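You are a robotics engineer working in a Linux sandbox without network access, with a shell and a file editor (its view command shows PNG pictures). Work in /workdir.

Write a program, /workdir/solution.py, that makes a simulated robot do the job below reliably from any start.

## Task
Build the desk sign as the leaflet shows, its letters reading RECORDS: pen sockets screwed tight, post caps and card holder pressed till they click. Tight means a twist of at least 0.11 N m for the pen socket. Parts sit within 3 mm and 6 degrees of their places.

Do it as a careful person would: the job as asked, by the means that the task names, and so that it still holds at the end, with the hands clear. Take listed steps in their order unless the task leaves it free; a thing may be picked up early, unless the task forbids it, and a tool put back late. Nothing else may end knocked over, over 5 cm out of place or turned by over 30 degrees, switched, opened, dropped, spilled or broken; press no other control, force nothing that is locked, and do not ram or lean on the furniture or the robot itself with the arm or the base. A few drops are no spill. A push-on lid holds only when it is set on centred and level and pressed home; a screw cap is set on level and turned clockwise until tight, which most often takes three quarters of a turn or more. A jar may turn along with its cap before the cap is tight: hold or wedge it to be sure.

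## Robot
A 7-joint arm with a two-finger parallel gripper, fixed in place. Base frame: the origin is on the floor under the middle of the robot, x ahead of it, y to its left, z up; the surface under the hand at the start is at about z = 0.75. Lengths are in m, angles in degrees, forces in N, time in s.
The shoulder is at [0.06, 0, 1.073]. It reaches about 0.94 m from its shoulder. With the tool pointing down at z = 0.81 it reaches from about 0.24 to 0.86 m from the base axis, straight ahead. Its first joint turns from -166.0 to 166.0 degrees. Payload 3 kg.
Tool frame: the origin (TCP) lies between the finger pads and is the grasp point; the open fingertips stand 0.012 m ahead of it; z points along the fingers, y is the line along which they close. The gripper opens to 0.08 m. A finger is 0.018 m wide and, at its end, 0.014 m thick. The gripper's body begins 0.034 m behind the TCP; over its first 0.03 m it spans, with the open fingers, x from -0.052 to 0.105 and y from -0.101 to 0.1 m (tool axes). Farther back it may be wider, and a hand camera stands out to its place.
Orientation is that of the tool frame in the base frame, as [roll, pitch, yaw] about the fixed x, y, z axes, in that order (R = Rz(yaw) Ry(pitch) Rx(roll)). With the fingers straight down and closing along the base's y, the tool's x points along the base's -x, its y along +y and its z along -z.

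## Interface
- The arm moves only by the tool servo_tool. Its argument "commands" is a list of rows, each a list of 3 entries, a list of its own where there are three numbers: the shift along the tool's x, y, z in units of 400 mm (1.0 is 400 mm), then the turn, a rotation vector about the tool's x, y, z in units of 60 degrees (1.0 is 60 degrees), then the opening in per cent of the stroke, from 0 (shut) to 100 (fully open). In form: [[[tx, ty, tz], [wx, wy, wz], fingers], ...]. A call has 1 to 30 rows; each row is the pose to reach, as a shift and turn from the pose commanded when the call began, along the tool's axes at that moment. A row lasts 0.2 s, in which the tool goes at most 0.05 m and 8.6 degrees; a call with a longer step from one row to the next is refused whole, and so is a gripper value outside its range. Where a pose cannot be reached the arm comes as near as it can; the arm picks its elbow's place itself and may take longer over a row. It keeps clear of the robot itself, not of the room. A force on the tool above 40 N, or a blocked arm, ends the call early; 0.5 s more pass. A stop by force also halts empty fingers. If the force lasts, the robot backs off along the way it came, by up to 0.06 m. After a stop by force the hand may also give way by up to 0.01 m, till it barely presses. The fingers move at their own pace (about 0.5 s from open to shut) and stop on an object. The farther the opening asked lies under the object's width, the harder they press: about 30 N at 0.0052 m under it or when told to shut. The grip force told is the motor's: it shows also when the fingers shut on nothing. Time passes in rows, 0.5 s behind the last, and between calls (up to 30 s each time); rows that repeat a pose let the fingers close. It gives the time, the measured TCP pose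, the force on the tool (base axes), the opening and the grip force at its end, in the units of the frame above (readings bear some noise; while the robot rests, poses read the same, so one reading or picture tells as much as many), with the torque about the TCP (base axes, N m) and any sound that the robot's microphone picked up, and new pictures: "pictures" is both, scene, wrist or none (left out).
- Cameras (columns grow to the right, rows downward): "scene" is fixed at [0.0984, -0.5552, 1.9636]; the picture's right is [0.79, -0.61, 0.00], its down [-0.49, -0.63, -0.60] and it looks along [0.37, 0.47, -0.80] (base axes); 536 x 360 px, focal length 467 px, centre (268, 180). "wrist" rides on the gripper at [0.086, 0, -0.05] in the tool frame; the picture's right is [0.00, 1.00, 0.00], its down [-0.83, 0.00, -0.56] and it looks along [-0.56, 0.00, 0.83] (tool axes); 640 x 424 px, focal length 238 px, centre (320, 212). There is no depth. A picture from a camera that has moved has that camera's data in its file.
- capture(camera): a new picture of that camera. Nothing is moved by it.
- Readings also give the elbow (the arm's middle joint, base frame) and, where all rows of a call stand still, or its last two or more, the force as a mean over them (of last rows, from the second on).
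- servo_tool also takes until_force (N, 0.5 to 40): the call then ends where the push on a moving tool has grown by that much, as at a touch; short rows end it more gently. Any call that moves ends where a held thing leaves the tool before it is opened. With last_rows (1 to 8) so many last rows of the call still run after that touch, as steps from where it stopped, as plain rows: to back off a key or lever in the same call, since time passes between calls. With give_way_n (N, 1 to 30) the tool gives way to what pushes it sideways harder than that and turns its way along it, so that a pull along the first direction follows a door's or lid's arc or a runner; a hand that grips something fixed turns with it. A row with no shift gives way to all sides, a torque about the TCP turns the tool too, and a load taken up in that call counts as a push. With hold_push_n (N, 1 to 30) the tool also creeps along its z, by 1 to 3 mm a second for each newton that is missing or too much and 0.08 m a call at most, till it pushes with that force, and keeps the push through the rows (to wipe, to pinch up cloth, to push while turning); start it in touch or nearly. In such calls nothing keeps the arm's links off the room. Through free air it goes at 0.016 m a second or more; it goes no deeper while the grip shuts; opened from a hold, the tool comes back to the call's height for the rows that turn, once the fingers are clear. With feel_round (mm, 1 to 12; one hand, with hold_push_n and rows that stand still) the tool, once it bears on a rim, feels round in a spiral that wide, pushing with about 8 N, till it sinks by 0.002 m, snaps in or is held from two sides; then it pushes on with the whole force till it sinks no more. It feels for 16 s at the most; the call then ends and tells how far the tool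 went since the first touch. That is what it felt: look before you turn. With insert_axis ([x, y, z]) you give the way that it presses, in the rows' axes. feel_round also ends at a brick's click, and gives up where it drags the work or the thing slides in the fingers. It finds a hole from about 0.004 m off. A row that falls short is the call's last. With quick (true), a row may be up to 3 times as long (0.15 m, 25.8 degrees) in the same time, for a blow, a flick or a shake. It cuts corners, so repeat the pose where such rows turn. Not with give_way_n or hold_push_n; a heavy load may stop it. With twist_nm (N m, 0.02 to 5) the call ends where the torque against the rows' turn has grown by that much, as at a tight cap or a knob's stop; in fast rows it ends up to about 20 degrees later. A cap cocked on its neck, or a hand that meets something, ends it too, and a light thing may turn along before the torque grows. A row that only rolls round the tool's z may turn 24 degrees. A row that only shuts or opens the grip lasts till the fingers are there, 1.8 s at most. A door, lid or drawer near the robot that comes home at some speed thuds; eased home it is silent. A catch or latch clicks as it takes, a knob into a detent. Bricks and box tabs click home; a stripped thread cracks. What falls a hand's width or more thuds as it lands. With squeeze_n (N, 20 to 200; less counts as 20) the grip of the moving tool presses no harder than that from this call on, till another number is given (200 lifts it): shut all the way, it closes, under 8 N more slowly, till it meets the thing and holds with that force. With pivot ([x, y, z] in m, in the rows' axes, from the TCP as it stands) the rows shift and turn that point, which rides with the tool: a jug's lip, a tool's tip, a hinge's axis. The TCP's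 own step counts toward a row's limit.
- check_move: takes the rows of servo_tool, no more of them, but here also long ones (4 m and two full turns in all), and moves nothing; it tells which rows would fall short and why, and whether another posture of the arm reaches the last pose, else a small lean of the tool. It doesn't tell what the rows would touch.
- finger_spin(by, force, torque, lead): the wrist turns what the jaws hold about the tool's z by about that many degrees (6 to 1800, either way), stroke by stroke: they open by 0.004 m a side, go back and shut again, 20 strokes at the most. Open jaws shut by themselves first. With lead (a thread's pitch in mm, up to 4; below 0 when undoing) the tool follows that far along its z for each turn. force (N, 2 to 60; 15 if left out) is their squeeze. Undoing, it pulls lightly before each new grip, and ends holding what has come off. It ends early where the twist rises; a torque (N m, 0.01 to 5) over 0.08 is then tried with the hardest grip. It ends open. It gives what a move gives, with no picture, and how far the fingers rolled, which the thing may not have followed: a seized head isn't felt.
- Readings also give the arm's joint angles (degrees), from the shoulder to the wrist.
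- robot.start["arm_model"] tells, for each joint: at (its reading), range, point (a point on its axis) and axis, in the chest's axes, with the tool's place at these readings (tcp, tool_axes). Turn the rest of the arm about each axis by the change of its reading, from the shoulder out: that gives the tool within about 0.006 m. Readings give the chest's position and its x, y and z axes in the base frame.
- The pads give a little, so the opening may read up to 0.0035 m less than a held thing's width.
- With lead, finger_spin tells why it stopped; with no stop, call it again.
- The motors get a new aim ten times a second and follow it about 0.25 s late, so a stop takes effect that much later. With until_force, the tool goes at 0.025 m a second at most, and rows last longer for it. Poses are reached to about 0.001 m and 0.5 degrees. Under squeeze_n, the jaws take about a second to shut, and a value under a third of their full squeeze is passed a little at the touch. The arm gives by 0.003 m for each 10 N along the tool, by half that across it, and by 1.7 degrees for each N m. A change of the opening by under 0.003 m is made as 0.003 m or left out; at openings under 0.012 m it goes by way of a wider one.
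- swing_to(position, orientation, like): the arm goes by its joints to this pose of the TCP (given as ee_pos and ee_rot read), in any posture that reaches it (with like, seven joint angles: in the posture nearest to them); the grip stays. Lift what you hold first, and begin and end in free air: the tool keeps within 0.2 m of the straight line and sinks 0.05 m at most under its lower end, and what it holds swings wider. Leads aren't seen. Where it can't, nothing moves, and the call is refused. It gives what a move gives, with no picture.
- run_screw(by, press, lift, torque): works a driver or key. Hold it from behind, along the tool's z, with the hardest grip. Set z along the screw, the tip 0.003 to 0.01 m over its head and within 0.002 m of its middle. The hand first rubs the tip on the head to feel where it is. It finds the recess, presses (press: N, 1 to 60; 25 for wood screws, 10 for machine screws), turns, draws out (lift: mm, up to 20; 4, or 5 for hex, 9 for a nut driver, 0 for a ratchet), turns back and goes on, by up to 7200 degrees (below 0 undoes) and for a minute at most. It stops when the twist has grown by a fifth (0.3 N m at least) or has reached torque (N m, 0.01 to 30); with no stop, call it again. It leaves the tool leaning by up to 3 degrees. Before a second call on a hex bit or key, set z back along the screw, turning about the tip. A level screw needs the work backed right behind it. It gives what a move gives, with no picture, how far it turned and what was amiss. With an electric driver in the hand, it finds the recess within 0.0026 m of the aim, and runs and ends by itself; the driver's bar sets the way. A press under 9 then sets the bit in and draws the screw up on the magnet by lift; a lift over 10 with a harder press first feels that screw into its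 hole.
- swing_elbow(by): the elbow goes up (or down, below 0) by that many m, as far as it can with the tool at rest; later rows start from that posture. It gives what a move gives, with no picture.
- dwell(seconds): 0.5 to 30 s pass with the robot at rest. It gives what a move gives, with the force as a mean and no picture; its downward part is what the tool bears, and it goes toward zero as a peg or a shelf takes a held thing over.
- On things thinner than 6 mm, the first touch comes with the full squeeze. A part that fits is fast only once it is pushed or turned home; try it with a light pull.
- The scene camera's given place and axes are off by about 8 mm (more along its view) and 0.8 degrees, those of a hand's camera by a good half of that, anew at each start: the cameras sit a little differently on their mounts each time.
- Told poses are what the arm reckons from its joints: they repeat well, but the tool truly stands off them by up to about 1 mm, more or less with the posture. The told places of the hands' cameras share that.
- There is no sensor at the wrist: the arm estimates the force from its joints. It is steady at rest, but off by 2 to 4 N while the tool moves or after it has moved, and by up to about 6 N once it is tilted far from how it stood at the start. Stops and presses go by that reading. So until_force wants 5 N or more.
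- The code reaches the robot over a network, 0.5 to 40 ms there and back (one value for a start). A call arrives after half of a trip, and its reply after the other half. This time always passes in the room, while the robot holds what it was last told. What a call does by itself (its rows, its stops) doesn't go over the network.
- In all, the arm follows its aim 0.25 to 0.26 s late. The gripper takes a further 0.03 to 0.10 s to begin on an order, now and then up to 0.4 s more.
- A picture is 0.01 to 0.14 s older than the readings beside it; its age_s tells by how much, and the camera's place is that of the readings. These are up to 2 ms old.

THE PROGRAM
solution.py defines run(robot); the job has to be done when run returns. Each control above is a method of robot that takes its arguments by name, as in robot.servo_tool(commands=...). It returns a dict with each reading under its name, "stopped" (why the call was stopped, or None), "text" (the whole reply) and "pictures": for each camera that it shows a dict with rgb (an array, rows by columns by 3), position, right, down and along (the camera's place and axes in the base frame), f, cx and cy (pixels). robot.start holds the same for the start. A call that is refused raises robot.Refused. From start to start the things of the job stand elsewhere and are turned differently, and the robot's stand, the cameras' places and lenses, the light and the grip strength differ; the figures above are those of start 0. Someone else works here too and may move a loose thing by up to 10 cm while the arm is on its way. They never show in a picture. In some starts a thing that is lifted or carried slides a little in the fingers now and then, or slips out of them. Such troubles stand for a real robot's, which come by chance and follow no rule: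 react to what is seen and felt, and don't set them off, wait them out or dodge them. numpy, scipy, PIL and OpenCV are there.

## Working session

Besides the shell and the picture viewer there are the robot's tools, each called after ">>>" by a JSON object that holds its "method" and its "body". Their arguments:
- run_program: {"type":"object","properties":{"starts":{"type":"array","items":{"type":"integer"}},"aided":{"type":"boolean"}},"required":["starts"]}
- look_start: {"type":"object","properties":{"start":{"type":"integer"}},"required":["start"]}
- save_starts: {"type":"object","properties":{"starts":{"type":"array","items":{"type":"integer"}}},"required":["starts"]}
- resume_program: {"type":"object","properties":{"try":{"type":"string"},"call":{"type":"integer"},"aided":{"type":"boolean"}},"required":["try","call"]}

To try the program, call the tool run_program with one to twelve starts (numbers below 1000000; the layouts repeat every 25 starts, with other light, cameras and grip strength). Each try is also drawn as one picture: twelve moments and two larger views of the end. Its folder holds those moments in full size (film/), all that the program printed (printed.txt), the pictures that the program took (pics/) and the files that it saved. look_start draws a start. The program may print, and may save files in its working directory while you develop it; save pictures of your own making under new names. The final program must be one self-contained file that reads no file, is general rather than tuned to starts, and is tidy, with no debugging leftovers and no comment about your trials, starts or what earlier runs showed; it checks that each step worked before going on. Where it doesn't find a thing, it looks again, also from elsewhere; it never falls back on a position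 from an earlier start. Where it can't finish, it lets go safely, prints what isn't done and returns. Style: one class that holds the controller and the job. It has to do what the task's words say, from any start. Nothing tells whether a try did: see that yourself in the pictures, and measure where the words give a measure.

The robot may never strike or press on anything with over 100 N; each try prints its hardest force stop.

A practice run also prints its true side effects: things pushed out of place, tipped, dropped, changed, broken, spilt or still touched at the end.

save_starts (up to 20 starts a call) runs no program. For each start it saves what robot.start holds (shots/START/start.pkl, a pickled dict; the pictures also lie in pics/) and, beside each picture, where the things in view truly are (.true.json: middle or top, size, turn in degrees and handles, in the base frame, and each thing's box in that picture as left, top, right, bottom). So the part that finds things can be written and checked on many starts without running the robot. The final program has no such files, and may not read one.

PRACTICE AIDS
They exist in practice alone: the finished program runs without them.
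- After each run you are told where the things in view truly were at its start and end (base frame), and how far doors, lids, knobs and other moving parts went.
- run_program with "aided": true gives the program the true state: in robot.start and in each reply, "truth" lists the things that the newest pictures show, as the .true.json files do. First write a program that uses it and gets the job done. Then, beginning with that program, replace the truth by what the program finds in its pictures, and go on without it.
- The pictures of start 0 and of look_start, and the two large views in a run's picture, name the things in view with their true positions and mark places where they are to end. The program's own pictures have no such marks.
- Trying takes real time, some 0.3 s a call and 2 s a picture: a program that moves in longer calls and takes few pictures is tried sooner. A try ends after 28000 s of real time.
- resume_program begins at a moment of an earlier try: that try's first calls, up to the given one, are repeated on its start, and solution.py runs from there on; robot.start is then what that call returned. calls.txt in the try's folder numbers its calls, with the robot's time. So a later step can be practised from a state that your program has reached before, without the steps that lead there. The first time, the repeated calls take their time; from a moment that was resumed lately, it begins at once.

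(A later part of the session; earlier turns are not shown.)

```bash
cd /workdir && for d in runs/026_*; do echo $d $(grep SURVEY $d/log.txt | sed 's/.*missing/missing/'); done; cat src/j_job.py
```

```text
runs/026_start26 missing ['letter']
runs/026_start32 missing []
runs/026_start37 missing []
runs/026_start39 missing ['letter']
runs/026_start41 missing []
runs/026_start42 missing []
runs/026_start43 missing []
runs/026_start44 missing []
runs/026_start45 missing []
runs/026_start46 missing []
runs/026_start60 missing []
runs/026_start65 missing []

    # ------------------------------------------------------------ planning

    def cheapest(self, thing, tools, openings, costs, may_clear):
        """The best of some poses for taking a thing: its number, its cost and the things in its way."""
        near = [other for other in self.things if may_clear and other is not thing and other not in self.seated.values()
                and norm(middle(other) - middle(thing)) < 0.3]
        world, bother = self.world(thing, *near), np.array([np.inf] + [other.bother for other in near])[:, None]
        best, order = Record(cost=np.inf, number=0), np.argsort(costs)
        for some in np.split(order, range(1000, len(order), 1000)):
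            if costs[some[0]] >= best.cost:
                break
            strains = self.strains(tools[some], openings[some], world, [boxes_of(other) for other in near])
            total = costs[some] + np.minimum(strains, bother).sum(0)
            k = total.argmin()
            if total[k] < best.cost:
                best = Record(cost=total[k], number=some[k], T=inverse(thing.T) @ tools[some[k]], opening=openings[some[k]],
                              in_the_way=list(itertools.compress(near, strains[1:, k] > bother[1:, 0])))
        return best

    def plan(self, thing, seat, freely):
        """The grip to take a thing by, with its next rest unless it can go straight to the seat.

        Freely, the grip may also be askew, or need other parts to be cleared away first.
        """
        kind, options = thing.kind, grips(thing.kind)
        seating = 6 * slant_cost(options.T, seat.most_tilt if seat else 95)
        if seat:
            some, openings = np.isfinite(seating), np.broadcast_to(options.width + PLAY, seating.shape)
            seating[some] += self.strain(self.plinth.T @ seat.T @ options.T[some], openings[some], self.world(thing))
        to_go, then, stops = ways_home(kind, seating.min(0), bool(seat))
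        thing.T = squared_up(thing)
        tools = thing.T @ options.T
        costs = slant_cost(tools, 65, 0.4) + to_go
        best = self.cheapest(thing, tools.reshape(-1, 4, 4), np.tile(options.width + PLAY, len(tools)), costs.ravel(), freely)
        best.then, best.rough = then[best.number % len(then)], False
        stop = max(stops, key=lambda stop: stop.side.T[2, :3] @ thing.T[2, :3])
        if freely and best.cost > stop.cost + ASKEW + 1 and self.sunk(thing) < 5 * MM:
            tools, openings, askew = rough_grips(thing)
            rough = self.cheapest(thing, tools, openings, askew + stop.cost + ASKEW, True)
            if rough.cost < best.cost:
                best, rough.then, rough.rough = rough, stop, True
        best.least = costs.min()
        return best

    def slides(self, thing):
        """The ways to slide a part over what it rests on."""
        boxes, world, centre = boxes_of(thing), self.world(thing), middle(thing)
        if self.sunk(thing) > 3 * MM or np.ptp(corners(boxes)[:, 2]) > 60 * MM:
            return
        opening = max(np.sort(thing.kind.size)[1] - 26 * MM, 0) * (thing.kind is not PLATE)

        def room(by):
            return clearance(moved_boxes(pose(by + 3 * MM * UP)[None], boxes), world, 0)[0]

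        def strain(tools, by):
            return self.strain(shifted(tools, by + 3 * MM * UP), opening, world, 7 * MM, 2 * MM)

        for poses, risk, ways, rakes in sliding_holds(thing):
            lever = (poses[:, :3, 3] + FINGERTIP * poses[:, :3, 2] - centre) @ (thing.T[:3, 2] * [1, 1, 0])
            first = risk + strain(poses, 0) + (tilt_of(poses) / 45) ** 2 + (lever / 0.015) ** 2
            for way in ways:
                tools, costs = poses, first
                for by in np.arange(0.02, 0.11, 0.02)[:, None] * way:
                    tools, costs = tools[np.isfinite(costs)], costs[np.isfinite(costs)]
                    if (not len(tools) or room(by) < room(0) - 1.5 * MM
                            or np.ptp(self.level(centre + np.outer([0, 1], by + 0.015 * way))) > 2 * MM):
                        break
                    costs = costs + 0.4 + strain(tools, by) / 3
                    yield Record(cost=SLIDE + costs.min(), things=[thing], by=by, tool=tools[costs.argmin()],
                                 opening=opening, rakes=rakes, in_the_way=[])

    def tray_slide(self, tray, by):
        """The way to slide a tray, with the open fingers on its bare top."""
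        things = [tray] + self.load(tray)
        tools = bearing_on(place(tray.T, grid(80, 20, [TRAY_TOP])), [0])
        costs = SLIDE + norm(by) / 0.1 + norm((tools - tray.T)[:, :2, 3]) / 0.1
        for shift, world in ((0 * by, self.world()), (by, self.world(*things))):
            costs += self.strain(shifted(tools, shift + 8 * MM * UP), WIDE, world, 7 * MM, 4 * MM)
        swept = moved_boxes(np.array([pose(share * by) for share in (0.5, 1)]), boxes_of(tray)[:1])
        in_the_way = [other for other in self.things + [self.plinth]
                      if other not in things and clearance(swept, boxes_of(other), 5 * MM).min() < 5 * MM]
        return Record(cost=costs.min() + sum(other.bother for other in in_the_way), things=things,
                      by=by, tool=tools[costs.argmin()], opening=WIDE, rakes=False, in_the_way=in_the_way)

    def next_move(self, thing, seat, freely, trays=(), far_sighted=False):
        """The best way to get at a thing: a grip, or a slide of it or of one of the trays to make room.

        Far-sighted, a slide of the thing may also just make room for another.
        """
        best = self.plan(thing, seat, freely)
        least = best.least
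        if best.cost < least + SLIDE + 0.5:
            return best
        moves = list(self.slides(thing))
        moves += [self.tray_slide(tray, -by * self.site[:3, 1]) for tray in trays for by in (0.12, 0.17)
                  if tray not in self.drawn and norm(middle(tray) - middle(thing)) < 0.3]
        for move in sorted(moves, key=lambda move: move.cost):
            if move.cost + least < best.cost:
                poses = [other.T for other in move.things]
                shift_all(move.things, move.by)
                last = move.things[0] is thing and not far_sighted
                move.cost += (self.plan(thing, seat, False) if last else self.next_move(thing, seat, True)).cost
                for other, T in zip(move.things, poses):
                    other.T = T
                best = min(best, move, key=lambda move: move.cost)
        return best

    # ------------------------------------------------------------ taking and putting down

    def set_fingers(self, opening, **options):
        self.opening = min(opening, WIDE)
        self.send([self.tool] * 2, **options)

    def aim(self, thing, grip):
        """The hand's pose for a grip, its fingers level where they nearly are."""
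        T = thing.T @ grip.T
        return spun(T, T[:3, 3], unit(np.cross(T[:3, 1], UP)), np.degrees(T[2, 1])) if abs(T[2, 1]) < 0.05 else T

    def take(self, thing, grip, label=None):
        kind, world = thing.kind, self.world(thing)
        tool = self.aim(thing, grip)
        spare = clearance(moved_boxes(tool[None], finger_boxes(grip.opening)), world[1:], 6 * MM)[0]
        self.opening = min(grip.opening + 2 * max(spare - 2 * MM, 0), WIDE)
        away = way_out(tool)
        above = corners(boxes_of(thing))[:, 2].max() - tool[2, 3] + 28 * MM
        self.travel(shifted(tool, above * away))
        self.make_sure_of(thing, self.snap())
        if label and turn_right_way(thing, label)[1]:
            raise Trouble(f'the {kind.name} is the other way round')
        tool = self.aim(thing, grip)
        if not np.isfinite(tightness(tool[None], grip.opening, world, least=-1.5 * MM)[0]):
            raise Trouble(f'the {kind.name} has moved')
        self.settle(shifted(tool, (above - 10 * MM) * away), 1 * MM, 1)
        if self.creep(tool, 9, 4 * MM) and norm((tool - self.tool)[:3, 3]) > 3 * MM:
            self.rise(above)
            self.forget(thing)
            raise Trouble(f'the fingers met something at the {kind.name}')
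        self.refit(thing, self.snap(), 4)
        self.settle(self.aim(thing, grip), 1.2 * MM, 1)
        self.set_fingers(0, squeeze_n=kind.squeeze)
        thing.width = min(face.width for face in kind.faces) if grip.rough else grip.opening - PLAY
        if not thing.width - 4.5 * MM < self.gap < grip.opening - PLAY + 2 * MM:
            self.forget(thing)
            raise Trouble(f'the fingers did not close on the {kind.name}')
        thing.in_hand, thing.felt = self.between_fingers(inverse(self.tool) @ thing.T, kind), False
        self.held = thing
        self.rise(self.sunk(thing) + 12 * MM, 8 * MM)
        self.sidestep()

    def sidestep(self):
        """Takes the hand and what it holds out from under anything that overhangs them."""
        steps = grid(9, 9)
        columns = np.array([shifted(self.tool, step + lift * UP) for step in steps for lift in np.arange(0, 0.1, 0.01)])
        gaps = clearance(moved_boxes(columns, self.movers()), self.world(), 6 * MM).reshape(len(steps), -1)
        here = gaps[len(steps) // 2]
        if here.min() < min(here[0] - 0.5 * MM, 4 * MM):
            self.settle(shifted(self.tool, steps[(gaps.min(1) - 0.01 * norm(steps)).argmax()]), 1 * MM, 1)

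    def between_fingers(self, seen, kind):
        """A part's pose in the hand once the pads have squared and centred it."""
        faces = [face for face in kind.faces if abs(face.width - 1.5 * MM - self.gap) < 3.5 * MM]
        if not faces:
            return seen
        frames = seen @ np.vstack([kind.twins @ face.frame for face in faces])
        frame = frames[np.abs(frames[:, 1, 1]).argmax()]
        T = nudged(seen, np.r_[0, 0, 0, np.cross(frame[:3, 1], [0, np.sign(frame[1, 1]), 0])], place(seen, kind.centre))
        return shifted(T, [0, -place(T, kind.centre)[1], 0])

    def sunk(self, thing):
        """How far a thing has to rise to be out of what it stands in."""
        boxes, world = boxes_of(thing), self.world(thing, *[top for top in self.fixtures if top.kind is LEAFLET])
        lifts = np.arange(0, 0.07, 0.002)
        gaps = clearance(moved_boxes(np.array([pose(lift * UP) for lift in lifts]), boxes), world, MM)
        return lifts[np.argmax(gaps > 0)]

    def check_hold(self, view):
        """Fits the held thing's pose in the hand to a picture; it may have slid or turned."""
        thing, axes = self.held, self.tool[:3, :3]
        kind, blockers = thing.kind, self.blockers(thing)
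        T, thing.score = sighted(kind, thing.T, view, blockers, (3, 0.3, 0.5) if thing.felt else (1, 0.3, 1.5), (0.5, 1.5, 0.5), axes)
        found = [(thing.score, thing.score, T)]
        across = unit(np.cross(middle(thing) - view.T[:3, 3], axes[:, 1]))
        shifts = np.vstack([np.outer(np.arange(-8, 8.1, 0.6), way) for way in (across, UP)]) * MM
        for sag in (0, 12, 24, 36, -12) if thing.score < 0.8 else ():
            turns = [spun(shifted(thing.T, -sag * MM * UP), self.tool[:3, 3], axes[:, 1], angle)
                     for angle in (range(-9, 10, 3) if sag else range(-30, 31, 3))]
            start = best_start(kind, turns, [view], blockers, shifts, 120, False)[0]
            other, match = sighted(kind, start, view, blockers, (3, 0.3, 4), (0.5, 10, 0.5), axes)
            moved = norm(turn_between(T, other)) / 200 + norm((other - T)[:3] @ [*kind.centre, 1]) / 0.2
            found.append((match - moved - 0.06 - 0.1 * thing.felt, match, other))
        _, thing.score, thing.T = max(found, key=lambda fitted: fitted[0])
        thing.in_hand, thing.felt = inverse(self.tool) @ thing.T, False
        read(thing, view, blockers)

    def feel_slide(self, height):
        """Takes it that the held thing has slid in the fingers, as it bears with its pose at this height."""
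        thing = self.held
        thing.T = shifted(thing.T, (height - thing.T[2, 3]) * UP)
        thing.in_hand, thing.felt = inverse(self.tool) @ thing.T, True

    def carry(self, goal, room):
        """Takes the held thing to a pose with some room under it, the last of the way down by feel."""
        tool = goal @ inverse(self.held.in_hand)
        if norm((tool - self.tool)[:3, 3]) > 10 * MM or norm(turn_between(self.tool, tool)) > 8:
            self.travel(shifted(tool, SAG * UP), 6 * MM)
        if self.creep(tool, 9, 4 * MM):
            self.feel_slide(goal[2, 3] - room)
            self.rise(room, 8 * MM)
        else:
            self.settle(tool, 1 * MM)

    def let_go(self):
        self.ease_off()
        thing, self.held = self.held, None
        thing.T = self.tool @ thing.in_hand
        self.set_fingers(self.gap + PLAY + 1.5 * MM)
        self.rise(max(corners(boxes_of(thing))[:, 2].max() - self.tool[2, 3], 0) + 30 * MM, 10 * MM)

    def slide(self, move):
        """Draws a part or a tray along with the fingertips."""
        thing, tool, self.opening = move.things[0], move.tool, move.opening
        is_tray, before = thing in self.trays, middle(thing)
        self.travel(shifted(tool, 25 * MM * UP), 1 * MM)
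        if not is_tray:
            self.make_sure_of(thing, self.snap())
            tool = shifted(tool, middle(thing) - before)
        self.settle(shifted(tool, 15 * MM * UP), 1 * MM, 1)
        if move.rakes:
            self.creep(tool, 9, 3 * MM)
            self.creep(shifted(self.tool, move.by + 4 * MM * unit(move.by)), 12, 3 * MM)
            shift_all(move.things, move.by)
        elif self.creep(shifted(tool, -6 * MM * UP), 5, 1 * MM):
            push = dict(hold_push_n=22 if is_tray else 7, insert_axis=(-self.tool[2, :3]).tolist())
            self.send([self.tool] * 6, **push)
            self.send(waypoints(self.tool, shifted(self.tool, move.by), stride=6 * MM), **push)
            shift_all(move.things, move.by)
        self.rise(0.05)
        if is_tray:
            self.drawn.setdefault(thing, before)
            self.follow_up(thing, [self.look_near(thing.T, (0, 0, 0), (0, -40, 260))])
        else:
            self.make_sure_of(thing, self.snap(), 20)

    def free_spots(self, reach):
        """Points of the bare desk in front, up to reach (mm) aside: first those with room that are handy."""
        spots = place(self.site, np.array([(x, y, 0) for x in range(-reach, reach + 1, 40) for y in (-180, -220, -260)]) * MM)
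        room = np.minimum(point_gaps(spots, self.world()[1:]).min(1), 0.09)
        cramped = np.maximum(0.56 - norm(spots[:, :2]), 0)
        return spots[np.argsort(cramped - room + 0.02 * norm(spots - self.tool[:3, 3]) + (room < 0.05))]

    def resting_place(self, rest, reach):
        """Where on the free desk to let the held thing go, turned for the next grip, and how it then rests."""
        thing, world, opening = self.held, self.world(), self.gap + PLAY
        _, side, flat = lay_down(thing, rest.side)
        best = (np.inf, None)
        for spot in self.free_spots(reach)[:24:2]:
            stands = pose(spot) @ spins(15)
            tools = stands @ side @ inverse(thing.in_hand)
            cost = self.strain(tools, opening, world, 4 * MM, -2 * MM)
            cost += np.array([norm(turn_between(self.tool, T)) for T in tools]) / 180
            cost += np.minimum(self.strain(stands @ rest.side.T @ rest.grip, opening, world), 20)
            best = min(best, (cost.min(), stands[cost.argmin()]), key=lambda pair: pair[0])
            if best[0] < 6:
                break
        if best[1] is None:
            raise Trouble(f'the {thing.kind.name} cannot be put down so')
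        return best[1] @ side, best[1] @ flat

    def put_aside(self, rest, reach=400):
        """Puts the held thing down on the free desk."""
        thing = self.held
        for _ in range(3):
            goal, flat = self.resting_place(rest, reach)
            self.carry(shifted(goal, 14 * MM * UP), 14 * MM)
            self.check_hold(self.snap())
            if norm(turn_between(thing.T, goal)) < 6:
                break
        self.creep(shifted(goal, 6 * MM * UP) @ inverse(thing.in_hand), 9, 4 * MM)
        self.creep(shifted(goal, -12 * MM * UP) @ inverse(thing.in_hand), 6, 0.7 * MM)
        flat = shifted(flat, (middle(thing) - place(flat, thing.kind.centre)) * [1, 1, 0])
        self.let_go()
        thing.T = flat
        self.make_sure_of(thing, self.snap())

    # ------------------------------------------------------------ seating

    def seat_seen(self, seat, view):
        """The seat's pose as a picture from close by shows it."""
        T, hosts = self.plinth.T @ seat.T, [self.seated[host] for host in seat.hosts]
        if hosts:
            for host in hosts:
                self.refit(host, view, 4)
            off = [(host.T - self.plinth.T @ place_of.T)[:3, 3] for host, place_of in zip(hosts, seat.hosts)]
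            return shifted(T, np.clip(np.mean(off, 0), -MM, MM) * [1, 1, 0])
        near = norm(PLINTH.edges[:, :3] - seat.T[:3, 3]) < 0.06
        rims = make_shape([PLINTH.edges[near]], [PLINTH.boxes])
        blockers = boxes_of(*self.things)
        blockers[:, 3, :3] += 1.5 * MM
        return fit(rims, self.plinth.T, [view], blockers, (1, 1, 0.01, 0.01, 0.01, 0.01), (3, 2, 2))[0] @ seat.T

    def bring_over(self, seat):
        """Holds the thing just over its seat; gives the thing's pose when it is in."""
        thing, checked = self.held, False
        tools = self.plinth.T @ seat.T @ thing.kind.twins @ inverse(thing.in_hand)
        cost = self.strain(tools, self.gap + PLAY, self.world(), 4 * MM, -1 * MM)
        cost += np.array([norm(turn_between(self.tool, T)) for T in tools]) / 240
        cost += norm(((tools @ CAMERA) - self.plinth.T)[:, :2, 3]) / 0.1
        cost[1:] += 4 * (thing.kind in (PLATE, PACK))       # these keep their fronts to the front
        if not np.isfinite(cost.min()):
            raise Trouble(f'the {thing.kind.name} cannot be seated as it is held')
        twin = thing.kind.twins[cost.argmin()]
        goal = self.plinth.T @ seat.T @ twin
        over = (seat.depth + 14 * MM) * UP
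        for _ in range(4):
            self.carry(shifted(goal, over), 14 * MM)
            view = self.snap()
            self.check_hold(view)
            if self.follow_up(self.plinth, [view], False) < 0.3 and not checked:
                self.check_plinth()
                goal, checked = self.plinth.T @ seat.T @ twin, True
                continue
            goal = self.seat_seen(seat, view) @ twin
            if norm((shifted(goal, over) - thing.T)[:3, 3]) < 3 * MM and norm(turn_between(thing.T, goal)) < 3:
                return goal
        raise Trouble(f'the {thing.kind.name} does not come over its seat')

    def insert(self, seat, proud=0.0):
        """Sets the held thing into its seat, but for so many mm; gives the hand's pose when it is home."""
        thing = self.held
        for feel in (2.5, 4, 5):
            goal = self.bring_over(seat)
            tool = goal @ inverse(thing.in_hand)
            self.settle(shifted(tool, (seat.depth + 4 * MM) * UP), 0.4 * MM, 2)
            self.creep(shifted(tool, -2 * MM * UP))
            if (self.tool - tool)[2, 3] > (proud + 1.5) * MM:
                self.send([self.tool] * 3, hold_push_n=10, feel_round=feel, insert_axis=(-self.tool[2, :3]).tolist())
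                self.creep(shifted(self.tool, ((tool - self.tool)[2, 3] - 2 * MM) * UP))
            if (self.tool - tool)[2, 3] < (proud + 2) * MM:
                return tool
            if (self.tool - tool)[2, 3] > seat.depth + 1.5 * MM:
                self.feel_slide(goal[2, 3] + seat.depth)
            self.rise(goal[2, 3] + seat.depth + 14 * MM - thing.T[2, 3], 8 * MM)
        raise Trouble(f'the {thing.kind.name} does not go in')

    def press(self, seat):
        """Sets the held thing on its seat and presses it till it clicks."""
        thing, self.clicked = self.held, False
        self.insert(seat, 3)
        self.send([self.tool] * 12, hold_push_n=30)
        if not self.clicked:
            self.let_go()
            top = shifted(self.tool, place(self.plinth.T @ seat.T, thing.kind.size * UP) + FINGERTIP * UP - self.tool[:3, 3])
            self.set_fingers(0)
            self.travel(hand(top[:3, 3] + 10 * MM * UP, yaw_and_lean(top)[0]), 1 * MM)
            self.creep(shifted(self.tool, -14 * MM * UP))
            self.send([self.tool] * 12, hold_push_n=30)
            if not self.clicked:
                self.creep(shifted(self.tool, -4 * MM * UP), 12, 0.5 * MM)
            self.rise(0.04)
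        if not self.clicked:
            raise Trouble(f'the {thing.kind.name} did not click')
        self.fastened.add(seat)

    def screw(self, seat):
        """Sets the held thing on its stud and turns it till it is tight."""
        thing, tool = self.held, self.insert(seat, 4.5)
        self.settle(shifted(tool, (self.tool - tool)[2, 3] * UP), 0.7 * MM, 1)
        self.held, thing.T, rolled = None, self.plinth.T @ seat.T, 0
        for _ in range(3):
            self.note(self.robot.finger_spin(by=1080, force=15, torque=0.16, lead=1.25))
            rolled += self.reply.get('fingers rolled', 0)
            if self.reply['stopped']:
                break
        self.opening = self.gap
        self.rise(0.05, 10 * MM)
        self.check_plinth()
        if rolled < 1000 or rolled > 3000:
            self.forget(thing)
            raise Trouble(f'the {thing.kind.name} did not take the thread')
        self.fastened.add(seat)

    def misfit(self, thing, seat):
        """How far a part is from its seat, as a share of what the leaflet allows."""
        goal = self.plinth.T @ seat.T
        angle = min(norm(turn_between(thing.T, T)) for T in goal @ thing.kind.twins)
        if thing.kind.round:
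            angle = np.degrees(np.arccos(min(thing.T[2, 2], 1)))
        return max(norm(middle(thing) - place(goal, thing.kind.centre)) / (3 * MM), angle / 6)

    def sits(self, thing, seat, view):
        """Whether a picture shows the part in its seat."""
        self.follow_up(self.plinth, [view], False)
        thing.T = self.plinth.T @ seat.T
        seen = self.refit(thing, view, 6) and self.misfit(thing, seat) < 2
        if not (seen and thing.kind.wobble > 1):
            thing.T = self.plinth.T @ seat.T
        return seen

    def seat_held(self, seat):
        """Brings the held thing home, lets it go and sees that it sits."""
        thing = self.held
        self.tried += [seat] * (seat not in self.tried)
        getattr(self, seat.how)(seat)
        self.seated[seat] = thing
        if self.held:
            self.let_go()
        if seat in self.fastened:
            thing.T = self.plinth.T @ seat.T
        elif not (self.sits(thing, seat, self.snap())
                  or any(self.sits(thing, seat, view) for view in self.look_round(middle(thing), 80, 240, 3))):
            self.forget(thing)
            raise Trouble(f'the {thing.kind.name} does not seem to sit')

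    def handle(self, thing, seat):
        """Brings a thing one step nearer to its seat or, with no seat, out of the way."""
        kind, move = thing.kind, self.next_move(thing, seat, bool(seat), self.trays * bool(seat))
        for slack in (0, 1.5 * MM, 3 * MM) if seat else ():
            if not np.isfinite(move.cost):
                self.slack = slack
                move = self.next_move(thing, seat, True, self.trays, True)
        if not np.isfinite(move.cost):
            thing.bother = np.inf
            if seat:
                self.forget(thing)
            raise Trouble(f'there is no room to take the {kind.name}')
        if move.in_the_way:
            self.handle(move.in_the_way[0], None)
        elif hasattr(move, 'by'):
            self.slide(move)
        else:
            self.take(thing, move, seat.label if seat and len(kind.ways) > 1 and (kind.tells or kind.prints) else None)
            if move.then:
                self.put_aside(move.then, 400 if seat else 120)
            else:
                self.seat_held(seat)

    def work_on(self, seat):
        self.slack = 0.0
        if self.held and self.held.kind is seat.kind:
            self.seat_held(seat)
            return
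        thing = self.choose(seat)
        if seat.how == 'insert' and self.misfit(thing, seat) < 0.8 + thing.kind.wobble / 3:
            self.seated[seat] = thing
        else:
            self.handle(thing, seat)

    def loose(self, kind):
        return [thing for thing in self.things if thing.kind is kind and thing not in self.seated.values()]

    def choose(self, seat):
        """A loose part for the seat, known well enough to be taken."""
        kind = seat.kind
        if kind is LETTER or not self.loose(kind) or self.last in self.lost[-1:]:
            self.seek(kind)
        loose = self.loose(kind)
        if not loose:
            raise Trouble(f'no {kind.name} is to be seen')
        if kind is LETTER:
            self.last = self.choose_letter(loose, seat)
            return self.last
        if self.last not in loose:
            self.last = min(loose, key=lambda thing: self.plan(thing, seat, False).cost if len(loose) > 1 else 0)
            if kind.hides_itself:
                self.look_again(self.last)
        thing = self.last
        if len(kind.ways) > 1 and (kind.tells or kind.prints):
            self.inspect(thing, lambda: turn_right_way(thing)[0] > 0.3)
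            turn_right_way(thing)
        return thing

    def choose_letter(self, loose, seat):
        """The block that reads as the seat's letter, with all the open seats in mind."""
        seats = [seat] + [other for other in SEATS if other.kind is LETTER and other not in (seat, *self.seated)]
        for _ in range(len(loose)):
            worth = np.array([[thing.evidence[:, LETTER.labels.index(other.label)].max() for other in seats] for thing in loose])
            worth[:, 0] = np.where(worth[:, 0] > 1, 1.05, 1) * worth[:, 0]
            rows, columns = linear_sum_assignment(-worth)
            thing = loose[rows[columns.argmin()]]
            if self.last in loose and LETTER.labels[self.last.evidence.max(0).argmax()] == seat.label:
                thing = self.last

            def sure():
                best = thing.evidence.max(0)
                return (turn_right_way(thing, seat.label)[0] > 0.6
                        and best[LETTER.labels.index(seat.label)] > max(np.sort(best)[-2] + 0.6, 1.0))
            self.inspect(thing, sure)
            if sure():
                return thing
        raise Trouble(f'no letter reads {seat.label}')

    def recover(self):
        """Gets the hand clear after some trouble, and empty if what it holds can be put down."""
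        thing = self.held
        if not thing:
            self.set_fingers(self.gap + 6 * MM)
            self.rise(0.04)
            return
        self.rise(self.sunk(thing) + 10 * MM, 8 * MM)
        stops = ways_home(thing.kind, np.zeros(len(grips(thing.kind).cost)), False)[2]
        self.put_aside(min(stops, key=lambda rest: lay_down(thing, rest.side)[0]))

    def attempt(self, step, *details):
        """Does a step, and recovers if it goes wrong."""
        for action in (lambda: step(*details), self.recover):
            try:
                return action()
            except (Trouble, self.robot.Refused) as trouble:
                print(trouble)

    def look_over(self):
        """Looks the sign over from the front; what isn't seen in its seat is no longer taken for home."""
        views = self.tour([((0.6 * x, 0), (x, -130)) for x in (120, 0, -120)], 250)
        self.follow_up(self.plinth, views)
        self.review(views)

    def open_seats(self):
        return [seat for seat in SEATS if seat not in self.seated]

    def build(self):
        """Works through the leaflet till each part is seen to be home, or a seat has had its tries."""
        tries = dict.fromkeys(SEATS, 15)
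        for _ in range(3):
            while self.open_seats():
                seat = self.open_seats()[0]
                if tries[seat] <= 0:
                    return
                self.attempt(self.work_on, seat)
                tries[seat] -= 1 if self.loose(seat.kind) else 3
            self.attempt(self.look_over)
            if not self.open_seats():
                return

    def push_back(self, tray):
        """Slides a tray back to where it stood."""
        by = self.drawn[tray] - middle(tray)
        if norm(by) > 15 * MM:
            move = self.tray_slide(tray, by * min(0.175 / norm(by), 1))
            if not np.isfinite(move.cost) or move.in_the_way:
                raise Trouble('a tray cannot be pushed back')
            self.slide(move)

    def leave(self):
        """Sets down what the hand still holds, and takes the hand clear of the desk."""
        if self.held:
            self.travel(shifted(self.tool, self.free_spots(400)[0] + 0.15 * UP - self.tool[:3, 3]))
            self.creep(shifted(self.tool, -0.16 * UP), stride=4 * MM)
            self.let_go()
        self.travel(self.site @ hand((0, -0.2, 0.25), 90))

    def run(self):
        try:
            self.find_plinth()
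            self.survey()
        except (Trouble, self.robot.Refused) as trouble:
            print(trouble)
        else:
            self.build()
            for tray in 2 * list(self.drawn) * (not self.held):
                self.attempt(self.push_back, tray)
            self.attempt(self.leave)
        undone = [f'{seat.kind.name} {seat.label}'.strip() for seat in self.open_seats()]
        print('not done: ' + ', '.join(undone) if undone else 'the sign is built')


def run(robot):
    SignBuilder(robot).run()
```

```bash
cd /workdir && ls v/state*.pkl; (OMP_NUM_THREADS=1 python dev/smoke.py 12 14 16 17 18 > /tmp/sa.txt 2>&1 &) ; OMP_NUM_THREADS=1 python dev/smoke.py 19 20 21 0 2 > /tmp/sb.txt 2>&1; sleep 20; cat /tmp/sa.txt /tmp/sb.txt
```

```text
v/state0.pkl
v/state1.pkl
v/state10.pkl
v/state11.pkl
v/state12.pkl
v/state13.pkl
v/state14.pkl
v/state15.pkl
v/state16.pkl
v/state17.pkl
v/state18.pkl
v/state19.pkl
v/state2.pkl
v/state20.pkl
v/state21.pkl
v/state3.pkl
v/state4.pkl
v/state5.pkl
v/state6.pkl
v/state7.pkl
v/state8.pkl
v/state9.pkl
12 26 takes 4 slides, 728 s moving, cpu 43: the sign is built
14 20 takes 0 slides, 505 s moving, cpu 25: no letter is to be seen; no letter is to be seen; no letter is to be seen; no letter is to be seen; no letter is to be seen; not done: letter D, letter S, red pen, blue pen
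16 25 takes 0 slides, 640 s moving, cpu 27: the sign is built
17 27 takes 2 slides, 722 s moving, cpu 41: the sign is built
18 26 takes 3 slides, 710 s moving, cpu 45: the sign is built
19 26 takes 3 slides, 730 s moving, cpu 55: the sign is built
20 25 takes 2 slides, 696 s moving, cpu 44: the arm has no clear way there; the arm has no clear way there; the arm has no clear way there; the sign is built
21 27 takes 2 slides, 721 s moving, cpu 27: the sign is built
0 26 takes 5 slides, 747 s moving, cpu 54: the sign is built
2 24 takes 3 slides, 674 s moving, cpu 51: the sign is built
```

```bash
cd /workdir && cat src/i_look.py && cat src/f_find.py
```

```text
    def find_plinth(self):
        """Finds the plinth, and with it the camera's true place on the hand."""
        picture = self.robot.start['pictures']['scene']
        for eye in ((0, -100, 270), (0, -160, 330), (0, -60, 240)):
            self.site = site = plinth_site(picture)
            self.fixtures = [make_thing(LEAFLET, site @ at(-10, 120))]
            front = heading(site[:3, 1])
            views = [self.look_near(site, (0, 0, 20), eye, yaw=front, tilt=0)]
            turns = [site @ turn('z', angle) for angle in range(-10, 11)]
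            T = best_start(PLINTH, turns, views, NO_BOXES, grid(70, 2), 200)[0]
            T, match = fit(PLINTH, T, views, NO_BOXES, FREE[:3] + FLAT[3:])
            self.site = shifted(T, (DESK - T[2, 3]) * UP)
            if match > 0.5:
                break
            picture = self.robot.capture(camera='scene')['pictures']['scene']
        else:
            raise Trouble('the plinth is not to be seen')
        self.fixtures = [make_thing(LEAFLET, self.site @ at(-10, 140))]
        for eye, yaw, tilt in (((0, -150, 170), 0, 15), ((-90, -50, 200), -70, 0), ((0, -30, 230), 0, -30),
                               ((90, -50, 200), 70, 0), ((20, 20, 220), 150, -15)):
            views.append(self.look_near(self.site, (0, -25, 20), eye, yaw=front + yaw, tilt=tilt))
        self.site, self.mount = fit_mount(PLINTH, self.site, views)
        self.plinth = make_thing(PLINTH, self.site)
        self.fixtures.append(self.plinth)

    def tour(self, stops, height):
        """Pictures of the desk from the stops that the hand can get to."""
        views = []
        for point, eye in stops:
            try:
                views.append(self.look_near(self.site, (*point, 0), (*eye, height)))
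            except Trouble:
                continue
        return views

    def survey(self):
        """Finds the trays, the leaflet and the parts."""
        views, found = self.tour(TOUR, 270), []
        for kind, T in ((LETTER_TRAY, at(-325, 15)), (FITTINGS_TRAY, at(325, 15)), (LEAFLET, at(-10, 152))):
            turns = [self.site @ T @ turn('z', angle) for angle in np.arange(-15, 15.1, 1.5)]
            T = best_start(kind, turns, views, NO_BOXES, grid(36, 3), 60)[0]
            found.append(make_thing(kind, *fit(kind, T, views, NO_BOXES, FLAT, (5, 4, 3, 2, 2))))
        self.trays, self.fixtures = found[:2], found + [self.plinth]
        wood = np.vstack([place(tray.T, grid(100, 20, (TRAY_TOP,))) for tray in self.trays])
        colours = [sample(view.rgb, project(view, wood)[None])[0][in_sight(view, wood, NO_BOXES)] for view in views]
        self.gains[:] = WOOD / np.median(np.vstack(colours), 0)
        self.search(views, PARTS)

    def missing(self, kind):
        return kind.count - sum(thing.kind is kind for thing in self.things)

    def adopt(self, guesses, least, views):
        """Takes the best of the guesses for true, as far as such parts are missing; what was wrong before counts less."""
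        guesses = list(guesses)
        for thing in guesses:
            thing.worth = thing.score - 0.1 * sum(alike(thing, other) for other in self.lost)
        for thing in sorted(guesses, key=lambda guess: -guess.worth):
            if (min(thing.score, thing.worth + 0.1) > least and self.missing(thing.kind)
                    and not any(overlap(thing, other) for other in self.things)):
                blockers = self.blockers()
                self.things.append(thing)
                for view in views:
                    read(thing, view, blockers)

    def level(self, points, grow=0.0):
        """The height of the desk, tray or plinth at the points."""
        z = np.full(points.shape[:-1], self.site[2, 3])
        for top in self.fixtures:
            if top.kind is not LEAFLET:
                half = top.kind.boxes[0, 3, :3]
                over = (np.abs(place(inverse(top.T), points)[..., :2]) < half[:2] + grow).all(-1)
                z = np.where(over, np.maximum(z, top.T[2, 3] + 2 * half[2]), z)
        return z

    def levels(self, point):
        """The heights on which a part near the point may rest."""
        return sorted({float(self.level(point, grow)) for grow in (-0.015, 0, 0.015)})

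    def at_rest(self, thing):
        """Whether a thing could lie so: not sunk into what bears it, and not in the air."""
        boxes = boxes_of(thing)[None]
        return (middle(thing)[2] > self.level(middle(thing)) + 1 * MM and clearance(boxes, self.world(), 5 * MM)[0] < 5 * MM
                and clearance(boxes, moved_boxes(self.site, SURROUNDINGS[1:]), 0)[0] > -8 * MM)

    def search(self, views, kinds):
        """Finds the parts of these kinds that are missing and that the views show."""
        blockers = self.blockers()
        berths = [(kind, self.trays[tray].T @ T) for tray, kind, T in BERTHS]
        berths += [(seat.kind, self.plinth.T @ seat.T) for seat in self.tried if seat not in self.seated]
        self.adopt([refined(kind, T, best_views(views, kind, T, blockers, 5), blockers)
                    for kind, T in berths if kind in kinds and self.missing(kind)], 0.3, views)
        x, y = np.meshgrid(np.arange(-600, 560, 4), np.arange(-400, 360, 4))
        points = place(self.site, np.dstack([x, y, 0 * x]) * MM)
        points[..., 2] = self.level(points)
        blockers, guesses = self.blockers(), []
        for kind in filter(self.missing, kinds):
            for spot in [spot for height in kind.probes for spot in colour_spots(
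                    kind, points, height * MM, views, blockers)[:self.missing(kind) + 4]]:
                guesses += filter(self.at_rest, guess_at(kind, spot, self.levels(spot), views, blockers))
        self.adopt(guesses, 0.45, views)
        for kind in filter(self.missing, kinds):
            free = [g for g in guesses if g.kind is kind and not any(overlap(g, o) for o in self.things)]
            for guess in sorted(free, key=lambda g: -g.score)[:2]:
                self.adopt(filter(self.at_rest, guess_leaning(kind, middle(guess), views, self.blockers())), 0.45, views)

    def look_round(self, point, radius, height, count):
        """Pictures of a point from several sides."""
        x, y, _ = place(inverse(self.site), point) / MM
        turns = np.radians(-90 + 360 * np.arange(count) / count)
        return self.tour([((x, y), (x + radius * np.cos(a), y + radius * np.sin(a))) for a in turns], height)

    def seek(self, kind):
        """Looks for missing parts: where one was last, then all over the desk."""
        places = [middle(thing) for thing in self.lost if thing.kind is kind]
        for wide in (False, True) if places else (True,):
            if self.missing(kind):
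                views = self.tour(TOUR[::-1], 230) if wide else self.look_round(places[-1], 80, 220, 3)
                for top in (self.plinth, *self.trays):
                    self.follow_up(top, views)
                self.review(views)
                self.search(views, PARTS)

    def forget(self, thing):
        self.things.remove(thing)
        self.lost.append(thing)
        self.seated = {seat: other for seat, other in self.seated.items() if other is not thing}

    def review(self, views):
        """Forgets the things that the views should show well and don't."""
        fast = [self.seated.get(seat) for seat in self.fastened]
        for thing in [thing for thing in self.things if thing is not self.held and thing not in fast]:
            kind, blockers = thing.kind, self.blockers(thing)
            some = [view for view in best_views(views, kind, thing.T, blockers, 3) if norm(view.T[:3, 3] - middle(thing)) < 0.35
                    and edges_in_view(kind, thing.T, view, blockers).share > 0.6]
            if len(some) > 1 and fit(kind, thing.T, some, blockers, (1, 1, 1, 2, 2, 2), (3, 2, 2))[1] < 0.25:
                self.forget(thing)

    def load(self, top):
        """The parts that stand on the plinth or on a tray."""
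        return [thing for thing in self.things if thing is not self.held
                and (np.abs(place(inverse(top.T), middle(thing))[:2]) < top.kind.boxes[0, 3, :2]).all()]

    def follow_up(self, top, views, far=True):
        """Fits the plinth or a tray to new pictures, and moves all that stands on it along."""
        load = self.load(top)
        fixed = {thing: seat.T for seat, thing in self.seated.items()} if top is self.plinth else {
            thing: inverse(top.T) @ thing.T for thing in load}
        edges = np.vstack([top.kind.edges[:0]] + [moved_edges(T, thing.kind.edges) for thing, T in fixed.items()])
        shape = make_shape([top.kind.edges, edges[edges[:, 2] > 2 * top.kind.boxes[0, 3, 2]]],
                           [block(1, 1, 0, 1), top.kind.boxes[1:], *(moved_boxes(T, thing.kind.boxes) for thing, T in fixed.items())], True)
        blockers = self.blockers(top, *fixed)
        shown = sorted(((edges_in_view(shape, top.T, view, blockers).X, view) for view in views), key=lambda pair: -len(pair[0]))
        views = [view for points, view in shown[:6] if len(points) > (150 if far else 40)]
        if not views:
            return 0.0
        T, match = fit(shape, top.T, views, blockers, FLAT, (5, 4, 3, 2, 2))
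        for enough, shifts, angles in ((0.8, grid(9, 1), np.arange(-3, 4)), (0.4 * far, grid(105, 3), np.arange(-15, 16, 1.5))):
            if match < enough:
                turns = [spun(top.T, shown[0][0].mean(0), UP, angle) for angle in angles]
                start = best_start(shape, turns, views[:2], blockers, shifts, 150)[0]
                other, better = fit(shape, start, views, blockers, FLAT, (5, 4, 3, 2, 2))
                if better > 1.1 * match:
                    T, match = other, better
        if match > 0.3:
            for thing in load:
                thing.T = T @ inverse(top.T) @ thing.T
            top.T = T
        return match

    def check_plinth(self):
        """Looks at the whole plinth, which may have moved."""
        front = heading(self.plinth.T[:3, 1])
        views = [self.look_near(self.plinth.T, (0, -20, 20), (0, -110, 250), yaw=front, tilt=0)]
        if self.follow_up(self.plinth, views) < 0.35:
            raise Trouble('the plinth is not where it was')

    def refit(self, thing, view, reach=12):
        """Fits a thing that is at rest to one more picture; tells whether it may be there."""
        kind, blockers, turning = thing.kind, self.blockers(thing), (thing.kind.wobble, thing.kind.wobble, 5)
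        if edges_in_view(kind, thing.T, view, blockers).share < 0.25:
            return True
        T, thing.score = sighted(kind, thing.T, view, blockers, (1.5, 1.5, 0.6), turning)
        if thing.score < 0.8:
            angles = np.linspace(-reach, reach, 7) * 0.04 / norm(kind.size) if abs(thing.T[2, 2]) < 0.97 or not kind.round else [0]
            turns, shifts = [spun(thing.T, middle(thing), UP, angle) for angle in angles], grid(reach, 0.75)
            if leans_in_hole(kind, thing.T):
                turns, shifts = leanings(kind, thing.T), grid(1.5, 1.5)
            start = best_start(kind, turns, [view], blockers, shifts, 120)[0]
            other, match = sighted(kind, start, view, blockers, (3, 3, 0.6), turning)
            if match > 1.2 * thing.score + 0.05:
                T, thing.score = other, match
        if thing.score > 0.33:
            thing.T = shifted(T, (thing.T[2, 3] - T[2, 3]) * UP)
            read(thing, view, blockers)
        return thing.score > 0.33

    def make_sure_of(self, thing, view, reach=12):
        if not self.refit(thing, view, reach):
            self.forget(thing)
            raise Trouble(f'the {thing.kind.name} is not where it was')

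    def look_again(self, thing):
        """Finds out from close by which way up a part lies."""
        kind, views, blockers = thing.kind, self.look_round(middle(thing), 70, 160, 3), self.blockers(thing)
        guesses = [refined(kind, thing.T, views, blockers)]
        guesses += filter(self.at_rest, guess_at(kind, middle(thing), self.levels(middle(thing)), views, blockers))
        thing.T = max(guesses, key=lambda guess: guess.score).T

    def inspect(self, thing, sure):
        """Looks at a thing's telling faces, one after the other, till sure() holds."""
        normals = [thing.T[:3, 2], -thing.T[:3, 2]] + [thing.T[:3, 1], -thing.T[:3, 1]] * bool(thing.kind.prints)
        sights = [unit(normal + 0.9 * UP) for normal in normals if normal[2] > -0.5]
        for sight in sorted(sights, key=lambda sight: norm(middle(thing) + 0.15 * sight - self.tool[:3, 3])):
            if sure():
                break
            try:
                view = self.look_at(middle(thing), middle(thing) + 0.15 * sight)
            except Trouble:
                continue
            self.make_sure_of(thing, view)

# ---------------------------------------------------------------- finding the parts

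SIDES = np.array([np.eye(4), *(turn(axis, a) for axis in 'xy' for a in (90, -90)), turn('x', 180)])


def make_thing(kind, T, score=1.0):
    return Record(kind=kind, T=T, score=score, in_hand=None, bother=getattr(kind, 'bother', np.inf),
                  evidence=np.zeros((len(kind.ways), len(kind.labels))) if kind in PARTS else None)


def boxes_of(*things):
    return np.vstack([NO_BOXES] + [moved_boxes(thing.T, thing.kind.boxes) for thing in things])


def middle(thing):
    return place(thing.T, thing.kind.centre)


def shift_all(things, by):
    for thing in things:
        thing.T = shifted(thing.T, by)


def spun(T, centre, axis, angle):
    return nudged(T, np.r_[0, 0, 0, np.radians(angle) * np.asarray(axis)], centre)


def set_down(kind, T, point):
    """The pose with the axes of T that has the part's underside over the point."""
    T = pose(R=T[:3, :3])
    low = corners(moved_boxes(T, kind.boxes))[:, 2].min()
    return shifted(T, point - [*place(T, kind.centre)[:2], low])


def plinth_site(picture):
    """Roughly where the dark plinth lies between its two wooden trays, by the room's camera."""
    view, line = make_view(picture), np.arange(-1.1, 1.105, 0.01)
    X = np.stack(np.meshgrid(0.3 + line, line, [DESK + 0.015], indexing='ij'), -1)[:, :, 0]
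    colours = sample(view.rgb, project(view, X)).astype(np.float32)
    warm = colours[..., 0] - colours[..., 2]
    warm = ramp(warm / np.percentile(warm[colours.any(-1)], 97), 0.2, 0.5).astype(np.float32)
    near, sites = grid(500, 10).reshape(101, 101, 3), []
    for yaw in range(-180, 180, 3):
        u, v, _ = place(turn('z', -yaw), near / MM).transpose(2, 0, 1)
        kernel = 0
        for left, right, front, back, weight in ((-440, -210, -95, 130, 1), (205, 445, -95, 130, 1), (-155, 155, -80, 75, -1),
                                                 (-450, 450, -200, -120, -1), (-520, -460, -100, 130, -0.3)):
            area = (u > left) & (u < right) & (v > front) & (v < back)
            kernel = kernel + weight * area / area.sum()
        vote = cv2.filter2D(warm, -1, kernel, borderType=cv2.BORDER_CONSTANT) - 9 * (X @ turn('z', yaw)[:3, 1] < 0.2)
        sites.append((vote.max(), yaw, X.reshape(-1, 3)[vote.argmax()]))
    _, yaw, point = max(sites, key=lambda site: site[0])
    return pose([*point[:2], DESK]) @ turn('z', yaw)


def rests(kind):
    """For each side that a part can lie on, its turns that look different."""
    if 'rests' not in kind.cache:
        groups, seen, alike = [], np.zeros((0, 3, 3)), np.vstack(kind.ways[:, None] @ kind.twins)
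        for side in SIDES:
            group = []
            for T in spins(10) @ side:
                if not (np.einsum('ij,nij->n', T[:3, :3], seen) > 2.98).any():
                    group.append(T)
                    seen = np.vstack([seen, (T @ alike)[:, :3, :3]])
            groups += [group] * bool(group)
        kind.cache['rests'] = groups
    return kind.cache['rests']


def best_views(views, kind, T, blockers, count):
    """The nearest of the views that show most of a part."""
    centre = place(T, kind.centre)
    views = [view for view in views if in_frame(view, project(view, centre))]
    worth = [edges_in_view(kind, T, view, blockers, 40).share ** 2 / norm(view.T[:3, 3] - centre) for view in views]
    return [views[k] for k in np.argsort(worth)[::-1][:count] if worth[k] > 0.2 * max(worth)]


def likeness(kind, T, views, blockers):
    """How much the pictures look like the part at that pose, from 0 to 1."""
    match, fill, halo, shown = [], [], [], 0.0
    for view in views:
        edges = edges_in_view(kind, T, view, blockers, 200)
        if len(edges.X):
            offset, clear = seek_edges(view, edges, 2)
            like, rim = paint(view, kind.colour), edges.inward != 0
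            inner = project(view, 0.65 * edges.X + 0.35 * place(T, kind.centre))
            outer = edges.pixels - 4 * edges.inward[:, None] * edges.normal
            match.extend(np.minimum(1.5 * clear / (1 + (offset / 0.9) ** 2), 1))
            fill.extend(sample(like, inner[None])[0] / 255)
            halo.extend(sample(like, outer[None])[0][rim] / 255)
            shown += edges.share
    if len(halo) < 12:
        return 0.0
    return np.mean(match) * min(np.mean(fill) / kind.fill, 1) * (1 - 0.7 * np.mean(halo)) * min(shown / 0.8, 1)


def leans_in_hole(kind, T):
    return kind.wobble > 1 and T[2, 2] > 0.9


def leanings(kind, T):
    """The poses in which a pen may lean in the hole where it stands."""
    upright = pose(place(T, kind.pivot)) @ turn('z', heading(T[:3, 0]))
    return [upright @ turn('x', a) @ turn('y', b) @ pose(-kind.pivot)
            for a, b, _ in grid(12, 1.5) / MM if np.hypot(a, b) < 13]


def refined(kind, T, views, blockers):
    """The part fitted to the views: leaning as it does in T, unless it plainly doesn't."""
    if leans_in_hole(kind, T):
        T = best_start(kind, leanings(kind, T), views, blockers, grid(2, 2))[0]
    level = fit(kind, T, views, blockers, FLAT, (3, 3, 2, 2))[0]
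    free = fit(kind, level, views, blockers, FREE, (3, 3, 3, 2, 2))[0]
    level, free = (make_thing(kind, U, likeness(kind, U, views, blockers)) for U in (level, free))
    return free if free.score > 1.15 * level.score else level


def colour_spots(kind, ground, height, views, blockers):
    """The points, so high over a grid, at which the views agree on a patch of the part's colour; the best first."""
    points = ground + height * UP
    total, weight = np.zeros(points.shape[:2]), np.zeros(points.shape[:2]) + 3
    for view in views:
        eye, pixels = view.T[:3, 3], project(view, points)
        shows = in_frame(view, pixels) & (norm(points - eye) < 0.5) & (eye[2] > points[..., 2] + 0.02)
        if shows.any():
            sight = points[shows] - eye
            shows[shows] = in_sight(view, points[shows] - sight / sight[:, 2:] * (height - 7 * MM), blockers)
            near = shows * norm(points - eye) ** -2.0
            total, weight = total + near * sample(paint(view, kind.colour), pixels) / 255, weight + near
    agreed = cv2.GaussianBlur(total / weight, (0, 0), 1.5) / kind.fill
    agreed -= cv2.GaussianBlur(agreed, (0, 0), 10)
    peaks = (agreed >= cv2.dilate(agreed, np.ones((7, 7)))) & (agreed > 0.15)
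    return points[peaks][np.argsort(-agreed[peaks])]


def guess_at(kind, spot, levels, views, blockers):
    """The likeliest poses of a part that rests near the spot on one of the levels."""
    views = best_views(views, kind, set_down(kind, np.eye(4), np.r_[spot[:2], max(levels)]), blockers, 4)
    shifts = grid(min(max(kind.size) / MM / 2, 20), 2, (np.array(levels) - levels[0]) / MM)
    starts = [best_start(kind, [set_down(kind, T, np.r_[spot[:2], levels[0]]) for T in group], views, blockers, shifts)
              for group in rests(kind)]
    top = max(vote for _, vote in starts)
    return [refined(kind, T, views, blockers) for T, vote in starts if vote > max(0.8 * top, 0.15)]


def guess_leaning(kind, centre, views, blockers):
    """The likeliest poses of a part that has its middle near the centre and may lean any way."""
    views = best_views(views, kind, pose(centre - kind.centre), blockers, 3)
    starts, shifts = [], grid(12, 3, range(-12, 13, 3))
    for group, lean in itertools.product(rests(kind), (20, 40)):
        turns = [way @ turn('x', lean) @ way.T @ T for T in group[::2] for way in spins(45)]
        poses = [shifted(T, centre - place(T, kind.centre)) for T in turns]
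        starts.append(best_start(kind, poses, views, blockers, shifts, 40))
    starts.sort(key=lambda start: -start[1])
    return [refined(kind, fit(kind, T, views, blockers, FREE, (6, 5, 4, 4))[0], views, blockers) for T, _ in starts[:4]]


def alike(a, b):
    """Whether two things are the same part in much the same pose."""
    if a.kind is not b.kind or norm(middle(a) - middle(b)) > 8 * MM:
        return False
    return np.einsum('ij,nij->n', a.T[:3, :3], (b.T @ np.vstack(b.kind.ways[:, None] @ b.kind.twins))[:, :3, :3]).max() > 2.9


def overlap(a, b):
    """Whether two things would be in one another."""
    if norm(middle(a) - middle(b)) > (norm(a.kind.size) + norm(b.kind.size)) / 2:
        return False
    return clearance(boxes_of(a)[None], boxes_of(b), 0)[0] < -4 * MM
```

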